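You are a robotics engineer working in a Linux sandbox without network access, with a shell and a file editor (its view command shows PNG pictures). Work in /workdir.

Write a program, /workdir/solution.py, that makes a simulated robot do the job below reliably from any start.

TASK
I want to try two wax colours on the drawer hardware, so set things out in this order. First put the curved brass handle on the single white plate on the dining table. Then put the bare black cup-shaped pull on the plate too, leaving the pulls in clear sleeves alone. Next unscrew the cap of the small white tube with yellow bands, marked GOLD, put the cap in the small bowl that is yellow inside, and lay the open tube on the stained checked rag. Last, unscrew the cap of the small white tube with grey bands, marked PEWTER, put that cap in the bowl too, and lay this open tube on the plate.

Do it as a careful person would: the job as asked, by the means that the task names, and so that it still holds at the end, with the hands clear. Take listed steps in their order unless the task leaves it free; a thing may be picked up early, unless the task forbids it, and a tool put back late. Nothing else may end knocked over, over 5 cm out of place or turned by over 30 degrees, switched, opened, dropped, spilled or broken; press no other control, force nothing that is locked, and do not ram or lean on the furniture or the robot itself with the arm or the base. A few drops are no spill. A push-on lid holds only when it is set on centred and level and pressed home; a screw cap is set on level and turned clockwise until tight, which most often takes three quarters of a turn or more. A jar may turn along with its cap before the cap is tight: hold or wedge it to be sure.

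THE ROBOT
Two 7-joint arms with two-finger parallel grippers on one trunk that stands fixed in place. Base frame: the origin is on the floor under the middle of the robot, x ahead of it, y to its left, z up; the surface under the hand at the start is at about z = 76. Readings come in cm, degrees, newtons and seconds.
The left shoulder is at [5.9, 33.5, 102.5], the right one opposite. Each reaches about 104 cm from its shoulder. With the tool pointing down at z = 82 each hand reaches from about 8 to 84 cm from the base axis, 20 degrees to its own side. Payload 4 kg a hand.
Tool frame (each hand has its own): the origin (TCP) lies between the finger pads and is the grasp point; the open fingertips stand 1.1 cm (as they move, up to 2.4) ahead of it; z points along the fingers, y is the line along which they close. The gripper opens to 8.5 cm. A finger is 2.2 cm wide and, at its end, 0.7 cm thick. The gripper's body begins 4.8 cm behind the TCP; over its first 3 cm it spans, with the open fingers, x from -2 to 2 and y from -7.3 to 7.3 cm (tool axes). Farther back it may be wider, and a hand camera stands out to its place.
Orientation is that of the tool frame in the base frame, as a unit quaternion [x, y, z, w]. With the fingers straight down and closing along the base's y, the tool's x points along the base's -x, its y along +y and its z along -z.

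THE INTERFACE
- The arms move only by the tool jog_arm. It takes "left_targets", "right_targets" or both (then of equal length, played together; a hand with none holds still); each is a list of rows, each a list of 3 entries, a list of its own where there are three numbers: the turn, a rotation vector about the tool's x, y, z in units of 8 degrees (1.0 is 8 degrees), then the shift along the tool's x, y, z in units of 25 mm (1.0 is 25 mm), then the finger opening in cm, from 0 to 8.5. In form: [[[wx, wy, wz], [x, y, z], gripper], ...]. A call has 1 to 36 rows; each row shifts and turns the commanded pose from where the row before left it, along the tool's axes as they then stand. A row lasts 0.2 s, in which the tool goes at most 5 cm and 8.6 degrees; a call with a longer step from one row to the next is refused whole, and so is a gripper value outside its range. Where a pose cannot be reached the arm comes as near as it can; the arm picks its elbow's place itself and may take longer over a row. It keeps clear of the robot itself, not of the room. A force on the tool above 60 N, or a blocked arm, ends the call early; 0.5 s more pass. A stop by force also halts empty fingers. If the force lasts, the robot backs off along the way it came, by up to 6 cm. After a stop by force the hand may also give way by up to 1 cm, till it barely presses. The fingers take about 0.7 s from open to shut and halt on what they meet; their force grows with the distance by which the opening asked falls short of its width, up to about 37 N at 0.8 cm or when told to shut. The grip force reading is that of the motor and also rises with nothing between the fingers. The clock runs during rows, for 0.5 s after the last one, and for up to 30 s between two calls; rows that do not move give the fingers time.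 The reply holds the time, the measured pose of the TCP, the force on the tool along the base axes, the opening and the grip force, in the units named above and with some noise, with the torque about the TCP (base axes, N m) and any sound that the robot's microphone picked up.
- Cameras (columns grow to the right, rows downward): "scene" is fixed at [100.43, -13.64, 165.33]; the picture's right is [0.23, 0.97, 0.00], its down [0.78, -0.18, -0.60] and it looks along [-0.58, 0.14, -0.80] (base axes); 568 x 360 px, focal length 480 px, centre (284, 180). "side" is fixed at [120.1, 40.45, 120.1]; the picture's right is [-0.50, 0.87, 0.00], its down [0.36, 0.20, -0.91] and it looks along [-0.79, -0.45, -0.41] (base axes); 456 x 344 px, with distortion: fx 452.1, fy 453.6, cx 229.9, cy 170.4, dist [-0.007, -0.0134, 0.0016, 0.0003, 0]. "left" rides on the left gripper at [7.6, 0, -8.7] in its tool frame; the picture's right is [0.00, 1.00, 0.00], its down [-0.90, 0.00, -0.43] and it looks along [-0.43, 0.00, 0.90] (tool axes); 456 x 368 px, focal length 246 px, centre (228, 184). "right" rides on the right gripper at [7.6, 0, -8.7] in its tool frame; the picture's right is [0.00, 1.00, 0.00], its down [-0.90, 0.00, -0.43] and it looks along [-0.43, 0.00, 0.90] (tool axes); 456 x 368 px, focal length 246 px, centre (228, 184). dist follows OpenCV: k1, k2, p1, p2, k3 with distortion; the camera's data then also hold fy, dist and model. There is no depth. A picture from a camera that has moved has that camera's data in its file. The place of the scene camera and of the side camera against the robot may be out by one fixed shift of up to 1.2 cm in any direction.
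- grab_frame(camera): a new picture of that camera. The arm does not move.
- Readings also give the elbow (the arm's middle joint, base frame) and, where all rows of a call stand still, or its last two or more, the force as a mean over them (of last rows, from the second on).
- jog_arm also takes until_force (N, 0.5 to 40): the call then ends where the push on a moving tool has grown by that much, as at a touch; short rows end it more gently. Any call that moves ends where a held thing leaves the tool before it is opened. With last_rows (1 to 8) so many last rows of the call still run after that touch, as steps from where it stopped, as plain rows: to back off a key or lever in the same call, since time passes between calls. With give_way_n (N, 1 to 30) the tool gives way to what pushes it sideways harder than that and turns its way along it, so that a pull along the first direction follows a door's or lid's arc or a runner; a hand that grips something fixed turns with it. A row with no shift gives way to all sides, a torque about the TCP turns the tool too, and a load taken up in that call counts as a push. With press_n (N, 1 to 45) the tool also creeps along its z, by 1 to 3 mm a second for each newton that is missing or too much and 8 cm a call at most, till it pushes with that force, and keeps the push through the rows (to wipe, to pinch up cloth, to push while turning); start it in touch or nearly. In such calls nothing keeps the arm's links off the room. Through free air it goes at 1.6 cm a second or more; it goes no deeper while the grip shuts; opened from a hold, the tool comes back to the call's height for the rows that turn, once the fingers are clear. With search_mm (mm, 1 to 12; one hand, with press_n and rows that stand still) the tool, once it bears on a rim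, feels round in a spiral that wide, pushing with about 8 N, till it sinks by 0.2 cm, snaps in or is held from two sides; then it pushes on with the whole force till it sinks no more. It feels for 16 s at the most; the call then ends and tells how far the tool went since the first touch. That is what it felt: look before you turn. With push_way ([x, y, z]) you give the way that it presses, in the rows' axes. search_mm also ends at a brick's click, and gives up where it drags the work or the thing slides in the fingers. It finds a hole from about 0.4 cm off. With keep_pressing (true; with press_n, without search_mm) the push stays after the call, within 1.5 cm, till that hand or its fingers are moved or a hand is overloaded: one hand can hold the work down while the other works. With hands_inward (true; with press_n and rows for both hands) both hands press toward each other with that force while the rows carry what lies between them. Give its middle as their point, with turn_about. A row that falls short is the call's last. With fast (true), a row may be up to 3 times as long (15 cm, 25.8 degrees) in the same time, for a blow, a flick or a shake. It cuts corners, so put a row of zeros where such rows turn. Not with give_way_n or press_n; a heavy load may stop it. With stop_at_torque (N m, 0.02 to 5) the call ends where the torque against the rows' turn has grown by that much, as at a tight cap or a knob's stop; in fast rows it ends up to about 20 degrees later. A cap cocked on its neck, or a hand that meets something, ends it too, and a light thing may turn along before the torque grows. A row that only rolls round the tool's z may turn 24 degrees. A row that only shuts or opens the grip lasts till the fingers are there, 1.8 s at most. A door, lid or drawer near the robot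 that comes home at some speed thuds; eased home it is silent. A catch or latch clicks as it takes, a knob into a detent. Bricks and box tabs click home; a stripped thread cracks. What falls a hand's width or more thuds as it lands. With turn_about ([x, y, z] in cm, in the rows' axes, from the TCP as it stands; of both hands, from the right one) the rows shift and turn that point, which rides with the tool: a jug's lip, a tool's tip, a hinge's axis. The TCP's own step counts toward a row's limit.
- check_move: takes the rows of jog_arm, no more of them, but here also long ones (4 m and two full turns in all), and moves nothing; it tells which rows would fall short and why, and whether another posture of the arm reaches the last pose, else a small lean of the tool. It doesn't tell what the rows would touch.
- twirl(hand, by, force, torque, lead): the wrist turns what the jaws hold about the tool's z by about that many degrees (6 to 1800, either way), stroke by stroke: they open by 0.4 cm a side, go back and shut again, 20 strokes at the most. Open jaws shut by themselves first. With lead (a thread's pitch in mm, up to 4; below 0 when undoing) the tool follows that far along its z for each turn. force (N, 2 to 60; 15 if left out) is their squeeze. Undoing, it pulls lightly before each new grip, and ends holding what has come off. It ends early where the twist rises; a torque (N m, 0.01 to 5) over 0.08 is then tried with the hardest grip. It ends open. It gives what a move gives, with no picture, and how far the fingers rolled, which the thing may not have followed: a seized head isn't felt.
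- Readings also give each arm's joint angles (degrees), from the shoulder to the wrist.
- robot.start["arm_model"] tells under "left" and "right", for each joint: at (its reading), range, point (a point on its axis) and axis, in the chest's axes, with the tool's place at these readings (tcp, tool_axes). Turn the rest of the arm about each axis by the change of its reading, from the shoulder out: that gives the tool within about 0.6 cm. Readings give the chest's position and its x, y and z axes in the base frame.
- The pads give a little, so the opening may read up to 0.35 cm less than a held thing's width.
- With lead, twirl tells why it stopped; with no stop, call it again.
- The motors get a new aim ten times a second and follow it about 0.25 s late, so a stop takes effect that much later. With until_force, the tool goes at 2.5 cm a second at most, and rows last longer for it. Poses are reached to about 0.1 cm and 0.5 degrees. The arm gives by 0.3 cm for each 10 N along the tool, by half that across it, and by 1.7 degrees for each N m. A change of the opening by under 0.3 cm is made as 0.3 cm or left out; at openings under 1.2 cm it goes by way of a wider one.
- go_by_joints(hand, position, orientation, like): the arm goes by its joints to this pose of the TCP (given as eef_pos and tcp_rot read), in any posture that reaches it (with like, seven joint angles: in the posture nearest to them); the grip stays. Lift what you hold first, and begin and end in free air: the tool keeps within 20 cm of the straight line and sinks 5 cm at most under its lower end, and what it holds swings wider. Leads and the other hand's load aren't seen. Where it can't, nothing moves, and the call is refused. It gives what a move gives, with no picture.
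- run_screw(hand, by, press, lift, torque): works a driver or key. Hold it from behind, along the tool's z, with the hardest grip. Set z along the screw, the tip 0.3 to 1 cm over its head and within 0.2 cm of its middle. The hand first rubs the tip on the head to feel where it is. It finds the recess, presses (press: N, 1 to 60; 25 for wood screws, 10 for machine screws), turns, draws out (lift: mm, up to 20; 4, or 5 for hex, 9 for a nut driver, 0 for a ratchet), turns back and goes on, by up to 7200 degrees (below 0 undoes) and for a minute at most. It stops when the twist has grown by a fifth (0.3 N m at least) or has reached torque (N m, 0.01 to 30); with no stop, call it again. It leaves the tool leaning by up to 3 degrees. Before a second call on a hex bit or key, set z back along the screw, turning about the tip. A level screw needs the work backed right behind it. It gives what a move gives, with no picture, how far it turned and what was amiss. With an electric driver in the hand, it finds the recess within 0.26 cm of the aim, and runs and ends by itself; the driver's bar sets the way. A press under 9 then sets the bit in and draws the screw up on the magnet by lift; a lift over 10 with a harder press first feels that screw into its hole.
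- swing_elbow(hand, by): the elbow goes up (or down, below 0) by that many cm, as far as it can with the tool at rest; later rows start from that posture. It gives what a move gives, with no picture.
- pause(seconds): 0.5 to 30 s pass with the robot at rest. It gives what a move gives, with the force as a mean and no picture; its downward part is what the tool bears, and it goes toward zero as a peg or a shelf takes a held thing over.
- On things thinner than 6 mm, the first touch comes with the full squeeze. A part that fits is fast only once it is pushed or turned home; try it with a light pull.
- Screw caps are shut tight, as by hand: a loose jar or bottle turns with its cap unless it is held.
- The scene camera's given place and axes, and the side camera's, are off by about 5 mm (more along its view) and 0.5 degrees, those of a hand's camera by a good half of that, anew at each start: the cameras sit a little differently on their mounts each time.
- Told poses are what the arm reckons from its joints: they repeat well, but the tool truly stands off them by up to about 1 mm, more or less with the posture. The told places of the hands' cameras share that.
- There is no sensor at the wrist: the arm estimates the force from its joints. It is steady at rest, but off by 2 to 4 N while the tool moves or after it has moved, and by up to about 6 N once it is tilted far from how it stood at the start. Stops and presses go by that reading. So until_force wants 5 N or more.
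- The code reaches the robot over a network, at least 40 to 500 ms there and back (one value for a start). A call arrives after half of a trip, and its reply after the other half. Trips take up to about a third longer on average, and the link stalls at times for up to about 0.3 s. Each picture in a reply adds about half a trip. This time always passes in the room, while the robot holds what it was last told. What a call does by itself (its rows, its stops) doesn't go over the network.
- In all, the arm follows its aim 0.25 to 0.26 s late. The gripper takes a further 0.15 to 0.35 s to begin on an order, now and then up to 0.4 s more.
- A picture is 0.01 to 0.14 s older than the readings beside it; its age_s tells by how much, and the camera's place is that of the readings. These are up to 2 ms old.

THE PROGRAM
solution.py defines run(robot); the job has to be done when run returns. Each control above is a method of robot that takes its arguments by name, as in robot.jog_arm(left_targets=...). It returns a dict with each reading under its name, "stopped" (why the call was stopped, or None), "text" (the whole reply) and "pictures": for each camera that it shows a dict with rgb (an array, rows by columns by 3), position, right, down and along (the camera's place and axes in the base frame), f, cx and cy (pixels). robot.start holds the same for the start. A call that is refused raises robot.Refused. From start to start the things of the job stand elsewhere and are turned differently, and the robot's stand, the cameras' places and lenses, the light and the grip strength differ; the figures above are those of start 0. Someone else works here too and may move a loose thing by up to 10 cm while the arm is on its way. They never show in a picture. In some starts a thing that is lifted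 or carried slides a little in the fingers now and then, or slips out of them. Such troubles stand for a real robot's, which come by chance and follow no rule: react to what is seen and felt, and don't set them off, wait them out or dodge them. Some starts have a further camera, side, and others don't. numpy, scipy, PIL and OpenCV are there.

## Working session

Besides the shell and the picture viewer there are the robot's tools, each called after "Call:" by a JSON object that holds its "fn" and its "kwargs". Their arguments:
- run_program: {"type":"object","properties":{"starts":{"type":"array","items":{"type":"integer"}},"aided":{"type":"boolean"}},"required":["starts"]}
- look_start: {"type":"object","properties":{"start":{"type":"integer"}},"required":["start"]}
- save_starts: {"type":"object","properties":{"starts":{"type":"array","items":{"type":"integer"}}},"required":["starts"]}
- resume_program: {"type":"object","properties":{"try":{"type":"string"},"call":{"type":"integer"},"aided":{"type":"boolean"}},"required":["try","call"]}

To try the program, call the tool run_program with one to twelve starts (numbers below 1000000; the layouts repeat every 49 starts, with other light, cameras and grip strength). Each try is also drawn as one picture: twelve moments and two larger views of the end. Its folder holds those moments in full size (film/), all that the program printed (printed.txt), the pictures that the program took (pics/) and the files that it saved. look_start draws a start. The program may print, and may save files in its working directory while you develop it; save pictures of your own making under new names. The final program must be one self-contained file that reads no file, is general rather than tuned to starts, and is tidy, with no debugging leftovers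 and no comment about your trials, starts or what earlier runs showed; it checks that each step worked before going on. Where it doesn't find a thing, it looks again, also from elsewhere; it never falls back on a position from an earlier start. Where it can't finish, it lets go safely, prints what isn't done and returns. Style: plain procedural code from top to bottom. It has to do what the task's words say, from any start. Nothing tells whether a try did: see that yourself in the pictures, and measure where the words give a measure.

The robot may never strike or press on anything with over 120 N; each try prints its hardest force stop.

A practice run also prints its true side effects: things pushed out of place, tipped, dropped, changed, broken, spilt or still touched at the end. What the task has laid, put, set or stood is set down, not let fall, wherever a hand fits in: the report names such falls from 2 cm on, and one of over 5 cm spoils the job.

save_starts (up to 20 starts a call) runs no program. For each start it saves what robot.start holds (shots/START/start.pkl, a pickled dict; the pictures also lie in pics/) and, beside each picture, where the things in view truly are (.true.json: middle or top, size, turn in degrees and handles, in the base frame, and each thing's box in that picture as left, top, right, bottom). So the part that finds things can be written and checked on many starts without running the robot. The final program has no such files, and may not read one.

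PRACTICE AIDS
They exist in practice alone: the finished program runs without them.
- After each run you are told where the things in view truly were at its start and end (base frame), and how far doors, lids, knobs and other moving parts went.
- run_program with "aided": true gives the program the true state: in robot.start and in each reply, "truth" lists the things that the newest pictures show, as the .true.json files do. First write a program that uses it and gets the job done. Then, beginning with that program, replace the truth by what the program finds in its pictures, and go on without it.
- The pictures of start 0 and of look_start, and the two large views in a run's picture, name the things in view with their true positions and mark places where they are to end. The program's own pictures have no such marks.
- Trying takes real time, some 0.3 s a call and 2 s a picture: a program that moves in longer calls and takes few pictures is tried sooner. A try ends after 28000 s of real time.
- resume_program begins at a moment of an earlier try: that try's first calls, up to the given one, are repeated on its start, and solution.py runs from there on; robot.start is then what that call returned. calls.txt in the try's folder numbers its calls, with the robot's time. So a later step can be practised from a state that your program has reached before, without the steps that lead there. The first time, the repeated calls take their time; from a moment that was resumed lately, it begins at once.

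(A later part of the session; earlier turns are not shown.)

Call:
{"fn": "run_program", "kwargs": {"starts": [170,171,164,173,174,176,177,179,180,181,182,185], "aided": true}}

```text
start 170: the program ran to its end; ended at 300 s after 159 calls; force stops 0; side effects: none; picture: runs/030_start170/film.png
truly, at the start (base frame, cm): curved brass handle middle [63.2, 11.2, 76.5], turned 179.0 degrees; tea plate middle [30.5, -3.1, 77.0], turned 86.0 degrees; cup pull middle [63.4, 19.9, 77.1], turned 127.0 degrees; gold wax tube middle [46.6, -13.6, 76.7], turned 110.0 degrees; small bowl middle [39.3, -55.5, 78.3], turned 179.0 degrees; checked rag middle [42.9, 23.0, 76.3], its own corners [[37.8, 31.7, 76.8], [35.5, 21.0, 76.3], [52.7, 15.3, 76.1], [53.7, 19.9, 76.6]], 100% lying open; pewter wax tube middle [45.3, -24.0, 76.7], turned 120.0 degrees; tube cap middle [48.6, -22.1, 77.2], turned 120.0 degrees; tube cap middle [50.1, -12.3, 77.2], turned 110.0 degrees; pull sleeve middle [62.0, -24.3, 77.0], its own corners [[65.4, -16.6, 76.8], [56.2, -17.8, 76.4], [59.2, -32.1, 77.0], [67.3, -30.7, 77.0]], 92% lying open; wrapped cup pull middle [62.2, -25.4, 77.2], turned 100.0 degrees; pull sleeve middle [62.7, -6.8, 77.0], its own corners [[55.8, -11.7, 76.9], [64.4, -15.2, 76.4], [69.0, -1.4, 77.0], [61.2, 1.5, 77.0]], 93% lying open; wrapped cup pull middle [63.0, -5.7, 77.2], turned -110.0 degrees; empty sleeve middle [56.0, -42.8, 76.1], its own corners [[52.7, -51.1, 76.2], [61.9, -49.5, 76.3], [59.2, -34.8, 76.1], [50.2, -36.4, 76.3]], 100% lying open; pull sleeve middle [73.3, -40.0, 77.0], its own corners [[65.3, -37.2, 76.8], [67.3, -46.3, 76.4], [81.3, -42.1, 77.0], [79.2, -34.1, 77.1]], 92% lying open; wrapped cup pull middle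 [74.4, -39.6, 77.2], turned -165.0 degrees
truly, at the end (base frame, cm): curved brass handle middle [35.2, -2.9, 78.0], turned -90.0 degrees; tea plate middle [30.7, -3.0, 77.0], turned 86.0 degrees; cup pull middle [27.5, -3.0, 77.6], turned 90.0 degrees; gold wax tube middle [43.1, 22.0, 76.9], turned -116.0 degrees; small bowl middle [39.3, -55.5, 78.3], turned 179.0 degrees; checked rag middle [42.9, 23.0, 76.3], its own corners [[37.8, 31.6, 76.9], [35.5, 21.0, 76.2], [52.7, 15.3, 76.1], [53.7, 19.9, 76.8]], 100% lying open; pewter wax tube middle [33.4, -3.0, 77.2], turned -177.0 degrees; empty sleeve middle [56.0, -42.8, 76.1], its own corners [[52.7, -51.1, 76.2], [61.9, -49.5, 76.3], [59.2, -34.8, 76.1], [50.2, -36.4, 76.3]], 100% lying open; tube cap middle [40.5, -54.9, 77.4], turned -154.0 degrees; tube cap middle [38.3, -56.0, 77.4], turned -153.0 degrees; wrapped cup pull middle [62.2, -25.4, 77.2], turned 100.0 degrees; pull sleeve middle [62.0, -24.3, 77.0], its own corners [[65.4, -16.6, 76.8], [56.2, -17.8, 76.4], [59.2, -32.1, 77.0], [67.3, -30.7, 77.0]], 92% lying open; pull sleeve middle [73.3, -40.0, 77.0], its own corners [[65.3, -37.2, 76.8], [67.3, -46.3, 76.4], [81.3, -42.1, 77.0], [79.2, -34.1, 77.1]], 92% lying open; wrapped cup pull middle [74.4, -39.6, 77.2], turned -165.0 degrees; pull sleeve middle [62.7, -6.8, 77.0], its own corners [[55.8, -11.7, 76.9], [64.4, -15.2, 76.4], [69.0, -1.4, 77.0], [61.2, 1.5, 77.0]], 93% lying open; machine screw middle [69.7, -58.1, 76.3], turned -20.0 degrees

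start 171: the program ran to its end; ended at 331 s after 168 calls; force stops 0; side effects: none; picture: runs/030_start171/film.png
truly, at the start (base frame, cm): curved brass handle middle [72.9, 3.2, 76.5], turned 94.0 degrees; tea plate middle [37.7, 8.0, 77.0], turned 15.0 degrees; cup pull middle [57.0, 28.1, 77.1], turned -107.0 degrees; gold wax tube middle [46.6, -8.6, 76.7], turned 110.0 degrees; small bowl middle [30.6, -28.2, 78.3], turned -57.0 degrees; checked rag middle [42.9, 28.0, 76.3], its own corners [[37.9, 36.7, 76.7], [35.5, 26.1, 76.2], [52.7, 20.2, 76.1], [53.7, 24.8, 76.7]], 100% lying open; pewter wax tube middle [45.3, -19.0, 76.7], turned 120.0 degrees; tube cap middle [48.5, -17.1, 77.2], turned 120.0 degrees; tube cap middle [50.1, -7.3, 77.2], turned 110.0 degrees; pull sleeve middle [61.9, -19.3, 77.0], its own corners [[65.4, -11.6, 76.8], [56.2, -12.8, 76.4], [59.2, -27.1, 77.0], [67.3, -25.7, 77.0]], 92% lying open; wrapped cup pull middle [62.2, -20.4, 77.2], turned 100.0 degrees; pull sleeve middle [62.7, -1.8, 77.0], its own corners [[55.8, -6.7, 76.9], [64.4, -10.3, 76.4], [69.0, 3.6, 77.0], [61.2, 6.4, 77.0]], 93% lying open; wrapped cup pull middle [63.0, -0.7, 77.2], turned -110.0 degrees; empty sleeve middle [56.0, -37.8, 76.1], its own corners [[52.7, -46.2, 76.2], [61.9, -44.5, 76.3], [59.2, -29.8, 76.1], [50.2, -31.4, 76.3]], 100% lying open; pull sleeve middle [73.2, -35.0, 77.0], its own corners [[65.3, -32.2, 76.8], [67.3, -41.4, 76.4], [81.3, -37.1, 77.0], [79.2, -29.2, 77.1]], 92% lying open; wrapped cup pull middle [74.3, -34.7, 77.2], turned -165.0 degrees
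truly, at the end (base frame, cm): curved brass handle middle [42.3, 8.3, 78.0], turned -90.0 degrees; tea plate middle [37.7, 8.0, 77.0], turned 15.0 degrees; cup pull middle [34.8, 8.3, 77.6], turned 84.0 degrees; gold wax tube middle [43.4, 27.2, 76.9], turned -120.0 degrees; small bowl middle [30.6, -28.2, 78.3], turned -57.0 degrees; checked rag middle [42.9, 28.0, 76.3], its own corners [[37.9, 36.7, 76.8], [35.5, 26.1, 76.2], [52.7, 20.2, 76.1], [53.6, 24.7, 76.8]], 100% lying open; pewter wax tube middle [40.6, 8.0, 77.2], turned -174.0 degrees; tube cap middle [30.2, -29.5, 77.4], turned -110.0 degrees; tube cap middle [30.9, -27.0, 77.4], turned -108.0 degrees; empty sleeve middle [56.0, -37.8, 76.1], its own corners [[52.7, -46.2, 76.2], [61.9, -44.5, 76.3], [59.2, -29.8, 76.1], [50.2, -31.4, 76.3]], 100% lying open; wrapped cup pull middle [62.2, -20.4, 77.2], turned 100.0 degrees; pull sleeve middle [61.9, -19.3, 77.0], its own corners [[65.4, -11.6, 76.8], [56.2, -12.8, 76.4], [59.2, -27.1, 77.0], [67.3, -25.7, 77.0]], 92% lying open; pull sleeve middle [73.2, -35.0, 77.0], its own corners [[65.3, -32.2, 76.8], [67.3, -41.4, 76.4], [81.3, -37.1, 77.0], [79.2, -29.2, 77.1]], 92% lying open; wrapped cup pull middle [74.3, -34.7, 77.2], turned -165.0 degrees; machine screw middle [69.7, -53.1, 76.3], turned -20.0 degrees; machine screw middle [69.8, -56.4, 76.3], turned 8.0 degrees

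start 164: the program ran to its end; ended at 293 s after 159 calls; force stops 0; side effects: none; picture: runs/030_start164/film.png
truly, at the start (base frame, cm): curved brass handle middle [61.4, 9.3, 76.5], turned -38.0 degrees; tea plate middle [33.0, 1.3, 77.0], turned -4.0 degrees; cup pull middle [61.4, 28.6, 77.1], turned 3.0 degrees; gold wax tube middle [46.6, -13.6, 76.7], turned 110.0 degrees; small bowl middle [39.7, -39.7, 78.3], turned 97.0 degrees; checked rag middle [42.9, 23.0, 76.3], its own corners [[37.8, 31.7, 76.8], [35.5, 21.0, 76.3], [52.8, 15.3, 76.1], [53.7, 19.9, 76.6]], 100% lying open; pewter wax tube middle [45.3, -24.0, 76.7], turned 120.0 degrees; tube cap middle [48.5, -22.1, 77.2], turned 120.0 degrees; tube cap middle [50.1, -12.3, 77.2], turned 110.0 degrees; pull sleeve middle [61.9, -24.3, 77.0], its own corners [[65.4, -16.6, 76.8], [56.2, -17.8, 76.4], [59.2, -32.1, 77.0], [67.3, -30.7, 77.0]], 92% lying open; wrapped cup pull middle [62.2, -25.4, 77.2], turned 100.0 degrees; pull sleeve middle [62.7, -6.8, 77.0], its own corners [[55.8, -11.7, 76.9], [64.4, -15.3, 76.4], [69.0, -1.4, 77.0], [61.2, 1.4, 77.0]], 93% lying open; wrapped cup pull middle [63.0, -5.7, 77.2], turned -110.0 degrees; empty sleeve middle [56.0, -42.8, 76.1], its own corners [[52.7, -51.2, 76.2], [61.9, -49.5, 76.3], [59.2, -34.8, 76.1], [50.2, -36.4, 76.3]], 100% lying open; pull sleeve middle [73.2, -40.0, 77.0], its own corners [[65.3, -37.2, 76.8], [67.3, -46.4, 76.4], [81.3, -42.1, 77.0], [79.2, -34.2, 77.1]], 92% lying open; wrapped cup pull middle [74.3, -39.7, 77.2], turned -165.0 degrees
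truly, at the end (base frame, cm): curved brass handle middle [37.9, 1.2, 78.1], turned -90.0 degrees; tea plate middle [33.0, 1.2, 77.0], turned -3.0 degrees; cup pull middle [29.9, 1.2, 77.6], turned 91.0 degrees; gold wax tube middle [43.5, 22.1, 76.9], turned -122.0 degrees; small bowl middle [39.7, -39.7, 78.3], turned 97.0 degrees; checked rag middle [42.9, 23.0, 76.3], its own corners [[37.8, 31.6, 76.9], [35.5, 21.0, 76.3], [52.7, 15.3, 76.1], [53.7, 19.9, 76.8]], 100% lying open; pewter wax tube middle [36.2, 1.0, 77.2], turned 180.0 degrees; tube cap middle [40.6, -38.7, 77.4], turned -130.0 degrees; tube cap middle [38.9, -40.5, 77.4], turned -126.0 degrees; empty sleeve middle [56.0, -42.8, 76.1], its own corners [[52.7, -51.2, 76.2], [61.9, -49.5, 76.3], [59.2, -34.8, 76.1], [50.2, -36.4, 76.3]], 100% lying open; wrapped cup pull middle [62.2, -25.4, 77.2], turned 100.0 degrees; pull sleeve middle [61.9, -24.3, 77.0], its own corners [[65.4, -16.6, 76.8], [56.2, -17.8, 76.4], [59.2, -32.1, 77.0], [67.3, -30.7, 77.0]], 92% lying open; pull sleeve middle [73.2, -40.0, 77.0], its own corners [[65.3, -37.2, 76.8], [67.3, -46.4, 76.4], [81.3, -42.1, 77.0], [79.2, -34.2, 77.1]], 92% lying open; wrapped cup pull middle [74.3, -39.7, 77.2], turned -165.0 degrees; pull sleeve middle [62.7, -6.8, 77.0], its own corners [[55.8, -11.7, 76.9], [64.4, -15.3, 76.4], [69.0, -1.4, 77.0], [61.2, 1.4, 77.0]], 93% lying open; machine screw middle [69.7, -58.1, 76.3], turned -20.0 degrees

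start 173: the program ran to its end; ended at 349 s after 175 calls; force stops 0; side effects: none; picture: runs/030_start173/film.png
truly, at the start (base frame, cm): curved brass handle middle [74.1, -7.7, 76.5], turned -83.0 degrees; tea plate middle [31.1, -3.7, 77.0], turned 166.0 degrees; cup pull middle [56.8, 18.9, 77.1], turned 107.0 degrees; gold wax tube middle [46.6, -18.6, 76.7], turned 110.0 degrees; small bowl middle [29.9, -41.0, 78.3], turned 137.0 degrees; checked rag middle [42.9, 18.0, 76.3], its own corners [[37.8, 26.7, 76.8], [35.5, 16.0, 76.3], [52.7, 10.3, 76.1], [53.7, 14.9, 76.6]], 100% lying open; pewter wax tube middle [45.3, -29.0, 76.7], turned 120.0 degrees; tube cap middle [50.1, -17.3, 77.2], turned 110.0 degrees; tube cap middle [48.5, -27.1, 77.2], turned 120.0 degrees; pull sleeve middle [61.9, -29.3, 77.0], its own corners [[65.4, -21.6, 76.8], [56.2, -22.8, 76.4], [59.2, -37.1, 77.0], [67.3, -35.7, 77.0]], 92% lying open; wrapped cup pull middle [62.2, -30.4, 77.2], turned 100.0 degrees; pull sleeve middle [62.6, -11.8, 77.0], its own corners [[55.8, -16.7, 76.9], [64.4, -20.3, 76.4], [69.0, -6.4, 77.0], [61.2, -3.6, 77.0]], 93% lying open; wrapped cup pull middle [63.0, -10.7, 77.2], turned -110.0 degrees; empty sleeve middle [56.0, -47.8, 76.1], its own corners [[52.7, -56.2, 76.2], [61.9, -54.5, 76.3], [59.2, -39.8, 76.1], [50.2, -41.4, 76.3]], 100% lying open; machine screw middle [75.2, 4.5, 76.4], turned 37.0 degrees; screw bag middle [75.8, 4.1, 76.4], its own corners [[79.0, 3.6, 76.2], [77.1, 7.1, 76.2], [72.8, 4.5, 76.5], [74.4, 1.4, 76.5]], 98% lying open
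truly, at the end (base frame, cm): curved brass handle middle [35.5, -3.9, 77.9], turned -86.0 degrees; tea plate middle [31.4, -4.1, 77.0], turned 164.0 degrees; cup pull middle [28.4, -4.1, 77.6], turned 90.0 degrees; gold wax tube middle [43.7, 16.7, 76.9], turned -117.0 degrees; small bowl middle [29.9, -41.0, 78.3], turned 137.0 degrees; checked rag middle [42.9, 18.0, 76.3], its own corners [[37.8, 26.6, 76.9], [35.5, 16.0, 76.2], [52.7, 10.3, 76.1], [53.7, 14.8, 76.8]], 100% lying open; pewter wax tube middle [34.5, -4.1, 77.2], turned -171.0 degrees; tube cap middle [31.0, -40.0, 77.4], turned -137.0 degrees; tube cap middle [29.1, -41.8, 77.4], turned -138.0 degrees; empty sleeve middle [56.0, -47.8, 76.1], its own corners [[52.7, -56.2, 76.2], [61.9, -54.5, 76.3], [59.2, -39.8, 76.1], [50.2, -41.4, 76.3]], 100% lying open; pull sleeve middle [61.9, -29.3, 77.0], its own corners [[65.4, -21.6, 76.8], [56.2, -22.8, 76.4], [59.2, -37.1, 77.0], [67.3, -35.7, 77.0]], 92% lying open; wrapped cup pull middle [62.2, -30.4, 77.2], turned 100.0 degrees; pull sleeve middle [62.6, -11.8, 77.0], its own corners [[55.8, -16.7, 76.9], [64.4, -20.3, 76.4], [69.0, -6.4, 77.0], [61.2, -3.6, 77.0]], 93% lying open; pull sleeve middle [73.2, -45.0, 77.0], its own corners [[65.3, -42.2, 76.8], [67.3, -51.4, 76.4], [81.3, -47.1, 77.0], [79.2, -39.2, 77.1]], 92% lying open; wrapped cup pull middle [63.0, -10.7, 77.2], turned -110.0 degrees; wrapped cup pull middle [74.3, -44.7, 77.2], turned -165.0 degrees

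start 174: the program ran to its end; ended at 379 s after 172 calls; force stops 0; side effects: none; picture: runs/030_start174/film.png
truly, at the start (base frame, cm): curved brass handle middle [68.7, 1.9, 76.5], turned 164.0 degrees; tea plate middle [35.4, -5.3, 77.0], turned -166.0 degrees; cup pull middle [55.8, 5.2, 77.1], turned 176.0 degrees; gold wax tube middle [51.6, -18.6, 76.7], turned 110.0 degrees; small bowl middle [44.9, -43.6, 78.3], turned -71.0 degrees; checked rag middle [47.9, 18.0, 76.3], its own corners [[42.8, 26.7, 76.8], [40.5, 16.0, 76.3], [57.7, 10.3, 76.1], [58.7, 14.9, 76.6]], 100% lying open; pewter wax tube middle [50.3, -29.0, 76.7], turned 120.0 degrees; tube cap middle [53.5, -27.1, 77.2], turned 120.0 degrees; tube cap middle [55.1, -17.3, 77.2], turned 110.0 degrees; pull sleeve middle [66.9, -29.3, 77.0], its own corners [[70.4, -21.6, 76.8], [61.2, -22.8, 76.4], [64.2, -37.1, 77.0], [72.3, -35.7, 77.0]], 92% lying open; wrapped cup pull middle [67.2, -30.4, 77.2], turned 100.0 degrees; pull sleeve middle [67.6, -11.8, 77.0], its own corners [[60.8, -16.7, 76.9], [69.4, -20.3, 76.4], [74.0, -6.4, 77.0], [66.2, -3.6, 77.0]], 93% lying open; wrapped cup pull middle [68.0, -10.7, 77.2], turned -110.0 degrees; machine screw middle [80.2, 4.5, 76.4], turned 37.0 degrees; machine screw middle [80.8, 4.2, 76.4], turned -142.0 degrees; screw bag middle [80.8, 4.1, 76.4], its own corners [[84.0, 3.6, 76.2], [82.1, 7.1, 76.2], [77.8, 4.5, 76.5], [79.4, 1.4, 76.5]], 98% lying open
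truly, at the end (base frame, cm): curved brass handle middle [39.9, -5.2, 78.0], turned -90.0 degrees; tea plate middle [35.4, -5.3, 77.0], turned -166.0 degrees; cup pull middle [32.2, -5.3, 77.6], turned 90.0 degrees; gold wax tube middle [48.1, 17.3, 76.9], turned -116.0 degrees; small bowl middle [44.9, -43.6, 78.3], turned -71.0 degrees; checked rag middle [47.9, 18.0, 76.3], its own corners [[42.8, 26.7, 76.9], [40.5, 16.0, 76.3], [57.8, 10.3, 76.1], [58.7, 14.9, 76.8]], 100% lying open; pewter wax tube middle [38.5, -5.3, 77.2], turned -179.0 degrees; tube cap middle [45.6, -42.6, 77.4], turned -132.0 degrees; tube cap middle [43.8, -44.6, 77.4], turned -134.0 degrees; empty sleeve middle [61.0, -47.8, 76.1], its own corners [[57.7, -56.2, 76.2], [66.9, -54.5, 76.3], [64.2, -39.8, 76.1], [55.2, -41.4, 76.3]], 100% lying open; pull sleeve middle [66.9, -29.3, 77.0], its own corners [[70.4, -21.6, 76.8], [61.2, -22.8, 76.4], [64.2, -37.1, 77.0], [72.3, -35.7, 77.0]], 92% lying open; wrapped cup pull middle [67.2, -30.4, 77.2], turned 100.0 degrees; pull sleeve middle [67.6, -11.8, 77.0], its own corners [[60.8, -16.7, 76.9], [69.4, -20.3, 76.4], [74.0, -6.4, 77.0], [66.2, -3.6, 77.0]], 93% lying open; wrapped cup pull middle [68.0, -10.7, 77.2], turned -110.0 degrees; pull sleeve middle [78.2, -45.0, 77.0], its own corners [[70.3, -42.2, 76.8], [72.3, -51.4, 76.4], [86.3, -47.1, 77.0], [84.2, -39.2, 77.1]], 92% lying open

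start 176: the program ran to its end; ended at 336 s after 166 calls; force stops 0; side effects: none; picture: runs/030_start176/film.png
truly, at the start (base frame, cm): curved brass handle middle [73.3, -2.1, 76.5], turned -93.0 degrees; tea plate middle [40.0, 8.0, 77.0], turned -90.0 degrees; cup pull middle [59.6, 25.0, 77.1], turned -65.0 degrees; gold wax tube middle [46.6, -8.6, 76.7], turned 110.0 degrees; small bowl middle [31.7, -13.5, 78.3], turned 171.0 degrees; checked rag middle [42.9, 28.0, 76.3], its own corners [[37.8, 36.7, 76.8], [35.5, 26.0, 76.3], [52.8, 20.3, 76.1], [53.7, 24.9, 76.6]], 100% lying open; pewter wax tube middle [45.3, -19.0, 76.7], turned 120.0 degrees; tube cap middle [50.1, -7.3, 77.2], turned 110.0 degrees; tube cap middle [48.5, -17.1, 77.2], turned 120.0 degrees; pull sleeve middle [61.9, -19.3, 77.0], its own corners [[65.4, -11.6, 76.8], [56.2, -12.8, 76.4], [59.2, -27.1, 77.0], [67.3, -25.7, 77.0]], 92% lying open; wrapped cup pull middle [62.2, -20.4, 77.2], turned 100.0 degrees; pull sleeve middle [62.7, -1.8, 77.0], its own corners [[55.8, -6.7, 76.9], [64.4, -10.3, 76.4], [69.0, 3.6, 77.0], [61.2, 6.4, 77.0]], 93% lying open; wrapped cup pull middle [63.0, -0.7, 77.2], turned -110.0 degrees; empty sleeve middle [56.0, -37.8, 76.1], its own corners [[52.7, -46.2, 76.2], [61.9, -44.5, 76.3], [59.2, -29.8, 76.1], [50.2, -31.4, 76.3]], 100% lying open; pull sleeve middle [73.2, -35.0, 77.0], its own corners [[65.3, -32.2, 76.8], [67.3, -41.4, 76.4], [81.3, -37.1, 77.0], [79.2, -29.2, 77.1]], 92% lying open; wrapped cup pull middle [74.3, -34.7, 77.2], turned -165.0 degrees
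truly, at the end (base frame, cm): curved brass handle middle [44.8, 7.8, 78.0], turned -87.0 degrees; tea plate middle [40.2, 7.7, 77.0], turned -88.0 degrees; cup pull middle [37.1, 7.7, 77.6], turned 91.0 degrees; gold wax tube middle [43.4, 26.9, 76.9], turned -113.0 degrees; small bowl middle [31.7, -13.5, 78.3], turned 171.0 degrees; checked rag middle [42.9, 28.0, 76.3], its own corners [[37.8, 36.6, 76.9], [35.5, 26.0, 76.2], [52.8, 20.3, 76.1], [53.7, 24.8, 76.8]], 100% lying open; pewter wax tube middle [43.3, 7.7, 77.2], turned -180.0 degrees; empty sleeve middle [56.0, -37.8, 76.1], its own corners [[52.7, -46.2, 76.2], [61.9, -44.5, 76.3], [59.2, -29.8, 76.1], [50.2, -31.4, 76.3]], 100% lying open; tube cap middle [31.7, -14.8, 77.4], turned -80.0 degrees; tube cap middle [31.4, -12.3, 77.4], turned -82.0 degrees; wrapped cup pull middle [62.2, -20.4, 77.2], turned 100.0 degrees; pull sleeve middle [61.9, -19.3, 77.0], its own corners [[65.4, -11.6, 76.8], [56.2, -12.8, 76.4], [59.2, -27.1, 77.0], [67.3, -25.7, 77.0]], 92% lying open; pull sleeve middle [73.2, -35.0, 77.0], its own corners [[65.3, -32.2, 76.8], [67.3, -41.4, 76.4], [81.3, -37.1, 77.0], [79.2, -29.2, 77.1]], 92% lying open; wrapped cup pull middle [74.3, -34.7, 77.2], turned -165.0 degrees; machine screw middle [69.7, -53.1, 76.3], turned -20.0 degrees; machine screw middle [69.8, -56.4, 76.3], turned 8.0 degrees

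start 177: the program ran to its end; ended at 390 s after 205 calls; force stops 0; side effects: none; picture: runs/030_start177/film.png
truly, at the start (base frame, cm): curved brass handle middle [84.5, -6.5, 76.5], turned -93.0 degrees; tea plate middle [35.3, -4.6, 77.0], turned -4.0 degrees; cup pull middle [68.8, 18.5, 77.1], turned 60.0 degrees; gold wax tube middle [51.6, -18.6, 76.7], turned 110.0 degrees; small bowl middle [33.8, -54.7, 78.3], turned -82.0 degrees; checked rag middle [47.9, 18.0, 76.3], its own corners [[42.8, 26.7, 76.8], [40.5, 16.0, 76.3], [57.7, 10.3, 76.1], [58.7, 14.9, 76.6]], 100% lying open; pewter wax tube middle [50.3, -29.0, 76.7], turned 120.0 degrees; tube cap middle [53.5, -27.1, 77.2], turned 120.0 degrees; tube cap middle [55.1, -17.3, 77.2], turned 110.0 degrees; pull sleeve middle [66.9, -29.3, 77.0], its own corners [[70.4, -21.6, 76.8], [61.2, -22.8, 76.4], [64.2, -37.1, 77.0], [72.3, -35.7, 77.0]], 92% lying open; wrapped cup pull middle [67.2, -30.4, 77.2], turned 100.0 degrees; pull sleeve middle [67.6, -11.8, 77.0], its own corners [[60.8, -16.7, 76.9], [69.4, -20.3, 76.4], [74.0, -6.4, 77.0], [66.2, -3.6, 77.0]], 93% lying open; wrapped cup pull middle [68.0, -10.7, 77.2], turned -110.0 degrees; empty sleeve middle [61.0, -47.8, 76.1], its own corners [[57.7, -56.2, 76.2], [66.9, -54.5, 76.3], [64.2, -39.8, 76.1], [55.2, -41.4, 76.3]], 100% lying open
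truly, at the end (base frame, cm): curved brass handle middle [40.0, -5.4, 78.0], turned -101.0 degrees; tea plate middle [35.3, -4.6, 77.0], turned -4.0 degrees; cup pull middle [32.4, -3.8, 77.6], turned 78.0 degrees; gold wax tube middle [48.2, 17.5, 76.9], turned -120.0 degrees; small bowl middle [33.8, -54.7, 78.3], turned -82.0 degrees; checked rag middle [47.9, 18.0, 76.3], its own corners [[42.8, 26.6, 77.0], [40.5, 16.0, 76.3], [57.7, 10.3, 76.1], [58.6, 14.8, 77.0]], 100% lying open; pewter wax tube middle [38.0, -4.6, 77.2], turned 175.0 degrees; tube cap middle [34.9, -54.0, 77.4], turned -157.0 degrees; tube cap middle [32.5, -55.0, 77.4], turned -156.0 degrees; empty sleeve middle [61.0, -47.8, 76.1], its own corners [[57.7, -56.2, 76.2], [66.9, -54.5, 76.3], [64.2, -39.8, 76.1], [55.2, -41.4, 76.3]], 100% lying open; pull sleeve middle [66.9, -29.3, 77.0], its own corners [[70.4, -21.6, 76.8], [61.2, -22.8, 76.4], [64.2, -37.1, 77.0], [72.3, -35.7, 77.0]], 92% lying open; wrapped cup pull middle [67.2, -30.4, 77.2], turned 100.0 degrees; pull sleeve middle [67.6, -11.8, 77.0], its own corners [[60.8, -16.7, 76.9], [69.4, -20.3, 76.4], [74.0, -6.4, 77.0], [66.2, -3.6, 77.0]], 93% lying open; wrapped cup pull middle [68.0, -10.7, 77.2], turned -110.0 degrees; pull sleeve middle [78.2, -45.0, 77.0], its own corners [[70.3, -42.2, 76.8], [72.3, -51.4, 76.4], [86.3, -47.1, 77.0], [84.2, -39.2, 77.1]], 92% lying open

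start 179: the program ran to its end; ended at 372 s after 166 calls; force stops 0; side effects: none; picture: runs/030_start179/film.png
truly, at the start (base frame, cm): curved brass handle middle [75.8, -7.7, 76.5], turned 90.0 degrees; tea plate middle [31.9, 1.5, 77.0], turned 92.0 degrees; cup pull middle [52.2, 9.2, 77.1], turned -158.0 degrees; gold wax tube middle [46.6, -13.6, 76.7], turned 110.0 degrees; small bowl middle [31.6, -55.5, 78.3], turned 40.0 degrees; checked rag middle [42.9, 23.0, 76.3], its own corners [[37.8, 31.7, 76.8], [35.5, 21.0, 76.3], [52.7, 15.3, 76.1], [53.7, 19.9, 76.6]], 100% lying open; pewter wax tube middle [45.3, -24.0, 76.7], turned 120.0 degrees; tube cap middle [48.6, -22.1, 77.2], turned 120.0 degrees; pull sleeve middle [62.0, -24.3, 77.0], its own corners [[65.4, -16.6, 76.8], [56.2, -17.8, 76.4], [59.2, -32.1, 77.0], [67.3, -30.7, 77.0]], 92% lying open; wrapped cup pull middle [62.2, -25.4, 77.2], turned 100.0 degrees; tube cap middle [50.1, -12.3, 77.2], turned 110.0 degrees; empty sleeve middle [56.0, -42.8, 76.1], its own corners [[52.7, -51.1, 76.2], [61.9, -49.5, 76.3], [59.2, -34.8, 76.1], [50.2, -36.4, 76.3]], 100% lying open; pull sleeve middle [62.7, -6.8, 77.0], its own corners [[55.8, -11.7, 76.9], [64.4, -15.2, 76.4], [69.0, -1.4, 77.0], [61.2, 1.5, 77.0]], 93% lying open; wrapped cup pull middle [63.0, -5.7, 77.2], turned -110.0 degrees; pull sleeve middle [73.3, -40.0, 77.0], its own corners [[65.3, -37.2, 76.8], [67.3, -46.3, 76.4], [81.3, -42.1, 77.0], [79.2, -34.1, 77.1]], 92% lying open; wrapped cup pull middle [74.4, -39.6, 77.2], turned -165.0 degrees
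truly, at the end (base frame, cm): curved brass handle middle [37.0, 1.4, 78.1], turned -91.0 degrees; tea plate middle [32.0, 1.5, 77.0], turned 91.0 degrees; cup pull middle [29.0, 1.3, 77.6], turned 92.0 degrees; gold wax tube middle [43.4, 21.6, 76.9], turned -116.0 degrees; small bowl middle [31.6, -55.5, 78.3], turned 40.0 degrees; checked rag middle [42.9, 23.0, 76.3], its own corners [[37.8, 31.6, 76.9], [35.5, 21.0, 76.2], [52.7, 15.3, 76.1], [53.7, 19.9, 76.8]], 100% lying open; pewter wax tube middle [35.1, 1.5, 77.2], turned -177.0 degrees; empty sleeve middle [56.0, -42.8, 76.1], its own corners [[52.7, -51.1, 76.2], [61.9, -49.5, 76.3], [59.2, -34.8, 76.1], [50.2, -36.4, 76.3]], 100% lying open; tube cap middle [32.9, -55.2, 77.4], turned -162.0 degrees; tube cap middle [30.5, -56.0, 77.4], turned -162.0 degrees; wrapped cup pull middle [62.2, -25.4, 77.2], turned 100.0 degrees; pull sleeve middle [62.0, -24.3, 77.0], its own corners [[65.4, -16.6, 76.8], [56.2, -17.8, 76.4], [59.2, -32.1, 77.0], [67.3, -30.7, 77.0]], 92% lying open; pull sleeve middle [73.3, -40.0, 77.0], its own corners [[65.3, -37.2, 76.8], [67.3, -46.3, 76.4], [81.3, -42.1, 77.0], [79.2, -34.1, 77.1]], 92% lying open; wrapped cup pull middle [74.4, -39.6, 77.2], turned -165.0 degrees; pull sleeve middle [62.7, -6.8, 77.0], its own corners [[55.8, -11.7, 76.9], [64.4, -15.2, 76.4], [69.0, -1.4, 77.0], [61.2, 1.5, 77.0]], 93% lying open; machine screw middle [69.7, -58.1, 76.3], turned -20.0 degrees

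start 180: the program ran to its end; ended at 321 s after 174 calls; force stops 0; side effects: none; picture: runs/030_start180/film.png
truly, at the start (base frame, cm): curved brass handle middle [69.5, 14.6, 76.5], turned 164.0 degrees; tea plate middle [50.1, 0.3, 77.0], turned 178.0 degrees; cup pull middle [66.9, 24.7, 77.1], turned -1.0 degrees; gold wax tube middle [51.6, -13.6, 76.7], turned 110.0 degrees; small bowl middle [41.0, -49.2, 78.3], turned 106.0 degrees; checked rag middle [47.9, 23.0, 76.3], its own corners [[42.8, 31.7, 76.8], [40.5, 21.0, 76.3], [57.8, 15.3, 76.1], [58.7, 19.9, 76.6]], 100% lying open; pewter wax tube middle [50.3, -24.0, 76.7], turned 120.0 degrees; tube cap middle [53.5, -22.1, 77.2], turned 120.0 degrees; tube cap middle [55.1, -12.3, 77.2], turned 110.0 degrees; pull sleeve middle [66.9, -24.3, 77.0], its own corners [[70.4, -16.6, 76.8], [61.2, -17.8, 76.4], [64.2, -32.1, 77.0], [72.3, -30.7, 77.0]], 92% lying open; wrapped cup pull middle [67.2, -25.4, 77.2], turned 100.0 degrees; pull sleeve middle [67.7, -6.8, 77.0], its own corners [[60.8, -11.7, 76.9], [69.4, -15.3, 76.4], [74.0, -1.4, 77.0], [66.2, 1.4, 77.0]], 93% lying open; empty sleeve middle [61.0, -42.8, 76.1], its own corners [[57.7, -51.2, 76.2], [66.9, -49.5, 76.3], [64.2, -34.8, 76.1], [55.2, -36.4, 76.3]], 100% lying open; wrapped cup pull middle [68.0, -5.7, 77.2], turned -110.0 degrees; pull sleeve middle [78.2, -40.0, 77.0], its own corners [[70.3, -37.2, 76.8], [72.3, -46.4, 76.4], [86.3, -42.1, 77.0], [84.2, -34.2, 77.1]], 92% lying open; wrapped cup pull middle [79.3, -39.7, 77.2], turned -165.0 degrees
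truly, at the end (base frame, cm): curved brass handle middle [54.9, 0.7, 78.0], turned -90.0 degrees; tea plate middle [50.1, 0.3, 77.0], turned 177.0 degrees; cup pull middle [47.1, 0.4, 77.6], turned 90.0 degrees; gold wax tube middle [48.1, 22.2, 76.9], turned -118.0 degrees; small bowl middle [41.0, -49.2, 78.3], turned 106.0 degrees; checked rag middle [47.9, 23.0, 76.3], its own corners [[42.8, 31.6, 76.9], [40.5, 21.0, 76.3], [57.8, 15.3, 76.1], [58.7, 19.9, 76.8]], 100% lying open; pewter wax tube middle [53.2, 0.5, 77.2], turned 3.0 degrees; tube cap middle [42.1, -48.5, 77.4], turned 26.0 degrees; tube cap middle [40.0, -50.1, 77.4], turned -144.0 degrees; empty sleeve middle [61.0, -42.8, 76.1], its own corners [[57.7, -51.2, 76.2], [66.9, -49.5, 76.3], [64.2, -34.8, 76.1], [55.2, -36.4, 76.3]], 100% lying open; wrapped cup pull middle [67.2, -25.4, 77.2], turned 100.0 degrees; pull sleeve middle [66.9, -24.3, 77.0], its own corners [[70.4, -16.6, 76.8], [61.2, -17.8, 76.4], [64.2, -32.1, 77.0], [72.3, -30.7, 77.0]], 92% lying open; pull sleeve middle [78.2, -40.0, 77.0], its own corners [[70.3, -37.2, 76.8], [72.3, -46.4, 76.4], [86.3, -42.1, 77.0], [84.2, -34.2, 77.1]], 92% lying open

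start 181: the program ran to its end; ended at 386 s after 165 calls; force stops 0; side effects: none; picture: runs/030_start181/film.png
truly, at the start (base frame, cm): curved brass handle middle [73.5, -10.5, 76.5], turned 97.0 degrees; tea plate middle [31.8, 2.2, 77.0], turned -15.0 degrees; cup pull middle [59.0, 13.1, 77.1], turned 57.0 degrees; gold wax tube middle [46.6, -13.6, 76.7], turned 110.0 degrees; small bowl middle [37.5, -42.2, 78.3], turned -150.0 degrees; checked rag middle [42.9, 23.0, 76.3], its own corners [[37.8, 31.7, 76.8], [35.5, 21.0, 76.3], [52.8, 15.3, 76.1], [53.7, 19.9, 76.6]], 100% lying open; pewter wax tube middle [45.3, -24.0, 76.7], turned 120.0 degrees; tube cap middle [48.5, -22.1, 77.2], turned 120.0 degrees; tube cap middle [50.1, -12.3, 77.2], turned 110.0 degrees; pull sleeve middle [61.9, -24.3, 77.0], its own corners [[65.4, -16.6, 76.8], [56.2, -17.8, 76.4], [59.2, -32.1, 77.0], [67.3, -30.7, 77.0]], 92% lying open; wrapped cup pull middle [62.2, -25.4, 77.2], turned 100.0 degrees; pull sleeve middle [62.7, -6.8, 77.0], its own corners [[55.8, -11.7, 76.9], [64.4, -15.3, 76.4], [69.0, -1.4, 77.0], [61.2, 1.4, 77.0]], 93% lying open; empty sleeve middle [56.0, -42.8, 76.1], its own corners [[52.7, -51.2, 76.2], [61.9, -49.5, 76.3], [59.2, -34.8, 76.1], [50.2, -36.4, 76.3]], 100% lying open; wrapped cup pull middle [63.0, -5.7, 77.2], turned -110.0 degrees; machine screw middle [75.2, 9.5, 76.4], turned 37.0 degrees; machine screw middle [75.8, 9.2, 76.4], turned -142.0 degrees
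truly, at the end (base frame, cm): curved brass handle middle [35.8, 2.2, 77.8], turned -88.0 degrees; tea plate middle [32.2, 2.1, 77.0], turned -14.0 degrees; cup pull middle [52.9, 16.2, 78.0], turned 68.0 degrees; gold wax tube middle [46.6, -13.6, 76.7], turned 110.0 degrees; small bowl middle [37.5, -42.2, 78.3], turned -150.0 degrees; checked rag middle [42.6, 23.1, 76.3], its own corners [[37.5, 31.7, 76.8], [35.2, 21.0, 76.3], [52.5, 15.4, 76.1], [53.4, 20.1, 76.5]], 100% lying open; pewter wax tube middle [45.3, -24.0, 76.7], turned 120.0 degrees; tube cap middle [48.5, -22.1, 77.2], turned 120.0 degrees; empty sleeve middle [56.0, -42.8, 76.1], its own corners [[52.7, -51.2, 76.2], [61.9, -49.5, 76.3], [59.2, -34.8, 76.1], [50.2, -36.4, 76.3]], 100% lying open; wrapped cup pull middle [62.2, -25.4, 77.2], turned 100.0 degrees; pull sleeve middle [61.9, -24.3, 77.0], its own corners [[65.4, -16.6, 76.8], [56.2, -17.8, 76.4], [59.2, -32.1, 77.0], [67.3, -30.7, 77.0]], 92% lying open; tube cap middle [50.1, -12.3, 77.2], turned 110.0 degrees; pull sleeve middle [73.2, -40.0, 77.0], its own corners [[65.3, -37.2, 76.8], [67.3, -46.4, 76.4], [81.3, -42.1, 77.0], [79.2, -34.2, 77.1]], 92% lying open; wrapped cup pull middle [74.3, -39.7, 77.2], turned -165.0 degrees; pull sleeve middle [62.7, -6.8, 77.0], its own corners [[55.8, -11.7, 76.9], [64.4, -15.3, 76.4], [69.0, -1.4, 77.0], [61.2, 1.4, 77.0]], 93% lying open; wrapped cup pull middle [63.0, -5.7, 77.2], turned -110.0 degrees
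Stopped: the pull is nowhere to be seen. Not done: pull on the plate, GOLD cap in the bowl, open GOLD tube on the rag, PEWTER cap in the bowl, open PEWTER tube on the plate.

start 182: the program ran to its end; ended at 392 s after 178 calls; force stops 0; side effects: none; picture: runs/030_start182/film.png
truly, at the start (base frame, cm): curved brass handle middle [59.4, 7.2, 76.5], turned 98.0 degrees; tea plate middle [30.6, -7.1, 77.0], turned -1.0 degrees; cup pull middle [56.5, 24.2, 77.1], turned -70.0 degrees; gold wax tube middle [46.6, -18.6, 76.7], turned 110.0 degrees; small bowl middle [29.4, -38.6, 78.3], turned 100.0 degrees; checked rag middle [42.9, 18.0, 76.3], its own corners [[37.8, 26.7, 76.8], [35.5, 16.0, 76.3], [52.7, 10.3, 76.1], [53.7, 14.9, 76.6]], 100% lying open; pewter wax tube middle [45.3, -29.0, 76.7], turned 120.0 degrees; tube cap middle [48.5, -27.1, 77.2], turned 120.0 degrees; tube cap middle [50.1, -17.3, 77.2], turned 110.0 degrees; pull sleeve middle [61.9, -29.3, 77.0], its own corners [[65.4, -21.6, 76.8], [56.2, -22.8, 76.4], [59.2, -37.1, 77.0], [67.3, -35.7, 77.0]], 92% lying open; wrapped cup pull middle [62.2, -30.4, 77.2], turned 100.0 degrees; pull sleeve middle [62.6, -11.8, 77.0], its own corners [[55.8, -16.7, 76.9], [64.4, -20.3, 76.4], [69.0, -6.4, 77.0], [61.2, -3.6, 77.0]], 93% lying open; wrapped cup pull middle [63.0, -10.7, 77.2], turned -110.0 degrees; empty sleeve middle [56.0, -47.8, 76.1], its own corners [[52.7, -56.2, 76.2], [61.9, -54.5, 76.3], [59.2, -39.8, 76.1], [50.2, -41.4, 76.3]], 100% lying open; machine screw middle [75.2, 4.5, 76.4], turned 37.0 degrees; machine screw middle [75.8, 4.2, 76.4], turned -142.0 degrees
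truly, at the end (base frame, cm): curved brass handle middle [35.6, -7.6, 78.1], turned -91.0 degrees; tea plate middle [30.6, -7.1, 77.0], turned 0.0 degrees; cup pull middle [27.7, -7.0, 77.6], turned 86.0 degrees; gold wax tube middle [42.9, 16.6, 76.9], turned -116.0 degrees; small bowl middle [29.4, -38.6, 78.3], turned 100.0 degrees; checked rag middle [42.9, 18.0, 76.3], its own corners [[37.8, 26.6, 76.9], [35.5, 16.0, 76.3], [52.8, 10.3, 76.1], [53.7, 14.9, 76.7]], 100% lying open; pewter wax tube middle [33.8, -7.2, 77.2], turned -180.0 degrees; tube cap middle [30.5, -37.6, 77.4], turned -131.0 degrees; tube cap middle [28.9, -39.3, 77.4], turned -128.0 degrees; empty sleeve middle [56.0, -47.8, 76.1], its own corners [[52.7, -56.2, 76.2], [61.9, -54.5, 76.3], [59.2, -39.8, 76.1], [50.2, -41.4, 76.3]], 100% lying open; pull sleeve middle [61.9, -29.3, 77.0], its own corners [[65.4, -21.6, 76.8], [56.2, -22.8, 76.4], [59.2, -37.1, 77.0], [67.3, -35.7, 77.0]], 92% lying open; wrapped cup pull middle [62.2, -30.4, 77.2], turned 100.0 degrees; pull sleeve middle [62.6, -11.8, 77.0], its own corners [[55.8, -16.7, 76.9], [64.4, -20.3, 76.4], [69.0, -6.4, 77.0], [61.2, -3.6, 77.0]], 93% lying open; pull sleeve middle [73.2, -45.0, 77.0], its own corners [[65.3, -42.2, 76.8], [67.3, -51.4, 76.4], [81.3, -47.1, 77.0], [79.2, -39.2, 77.1]], 92% lying open; wrapped cup pull middle [63.0, -10.7, 77.2], turned -110.0 degrees; wrapped cup pull middle [74.3, -44.7, 77.2], turned -165.0 degrees

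start 185: the program ran to its end; ended at 345 s after 163 calls; force stops 0; side effects: none; picture: runs/030_start185/film.png
truly, at the start (base frame, cm): curved brass handle middle [74.8, -1.6, 76.5], turned -138.0 degrees; tea plate middle [31.6, 1.5, 77.0], turned 171.0 degrees; cup pull middle [58.4, 8.3, 77.1], turned -140.0 degrees; gold wax tube middle [46.6, -13.6, 76.7], turned 110.0 degrees; small bowl middle [32.3, -50.2, 78.3], turned -19.0 degrees; checked rag middle [42.9, 23.0, 76.3], its own corners [[37.8, 31.7, 76.8], [35.5, 21.0, 76.3], [52.8, 15.3, 76.1], [53.7, 19.9, 76.6]], 100% lying open; pewter wax tube middle [45.3, -24.0, 76.7], turned 120.0 degrees; tube cap middle [48.5, -22.1, 77.2], turned 120.0 degrees; tube cap middle [50.1, -12.3, 77.2], turned 110.0 degrees; pull sleeve middle [61.9, -24.3, 77.0], its own corners [[65.4, -16.6, 76.8], [56.2, -17.8, 76.4], [59.2, -32.1, 77.0], [67.3, -30.7, 77.0]], 92% lying open; wrapped cup pull middle [62.2, -25.4, 77.2], turned 100.0 degrees; pull sleeve middle [62.6, -6.8, 76.9], its own corners [[55.8, -11.7, 76.7], [64.4, -15.3, 76.4], [69.0, -1.4, 77.0], [61.2, 1.4, 77.0]], 93% lying open; wrapped cup pull middle [63.0, -5.7, 77.2], turned -110.0 degrees; empty sleeve middle [56.0, -42.8, 76.1], its own corners [[52.7, -51.2, 76.2], [61.9, -49.5, 76.3], [59.2, -34.8, 76.1], [50.2, -36.4, 76.3]], 100% lying open; pull sleeve middle [73.2, -40.0, 77.0], its own corners [[65.3, -37.2, 76.8], [67.3, -46.4, 76.4], [81.3, -42.1, 77.0], [79.2, -34.2, 77.1]], 92% lying open; wrapped cup pull middle [74.3, -39.7, 77.2], turned -165.0 degrees
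truly, at the end (base frame, cm): curved brass handle middle [36.2, 1.4, 78.0], turned -90.0 degrees; tea plate middle [31.6, 1.5, 77.0], turned 171.0 degrees; cup pull middle [28.5, 1.5, 77.6], turned 91.0 degrees; gold wax tube middle [43.4, 21.9, 76.9], turned -116.0 degrees; small bowl middle [32.3, -50.2, 78.3], turned -19.0 degrees; checked rag middle [42.9, 23.0, 76.3], its own corners [[37.8, 31.6, 76.9], [35.5, 21.0, 76.2], [52.7, 15.3, 76.1], [53.7, 19.9, 76.8]], 100% lying open; pewter wax tube middle [34.6, 1.2, 77.2], turned -176.0 degrees; tube cap middle [33.5, -49.6, 77.4], turned -153.0 degrees; empty sleeve middle [56.0, -42.8, 76.1], its own corners [[52.7, -51.2, 76.2], [61.9, -49.5, 76.3], [59.2, -34.8, 76.1], [50.2, -36.4, 76.3]], 100% lying open; tube cap middle [31.1, -50.9, 77.4], turned -154.0 degrees; wrapped cup pull middle [62.2, -25.4, 77.2], turned 100.0 degrees; pull sleeve middle [61.9, -24.3, 77.0], its own corners [[65.4, -16.6, 76.8], [56.2, -17.8, 76.4], [59.2, -32.1, 77.0], [67.3, -30.7, 77.0]], 92% lying open; pull sleeve middle [73.2, -40.0, 77.0], its own corners [[65.3, -37.2, 76.8], [67.3, -46.4, 76.4], [81.3, -42.1, 77.0], [79.2, -34.2, 77.1]], 92% lying open; wrapped cup pull middle [74.3, -39.7, 77.2], turned -165.0 degrees; pull sleeve middle [62.6, -6.8, 76.9], its own corners [[55.8, -11.7, 76.7], [64.4, -15.3, 76.4], [69.0, -1.4, 77.0], [61.2, 1.4, 77.0]], 93% lying open; machine screw middle [69.7, -58.1, 76.3], turned -20.0 degrees
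```

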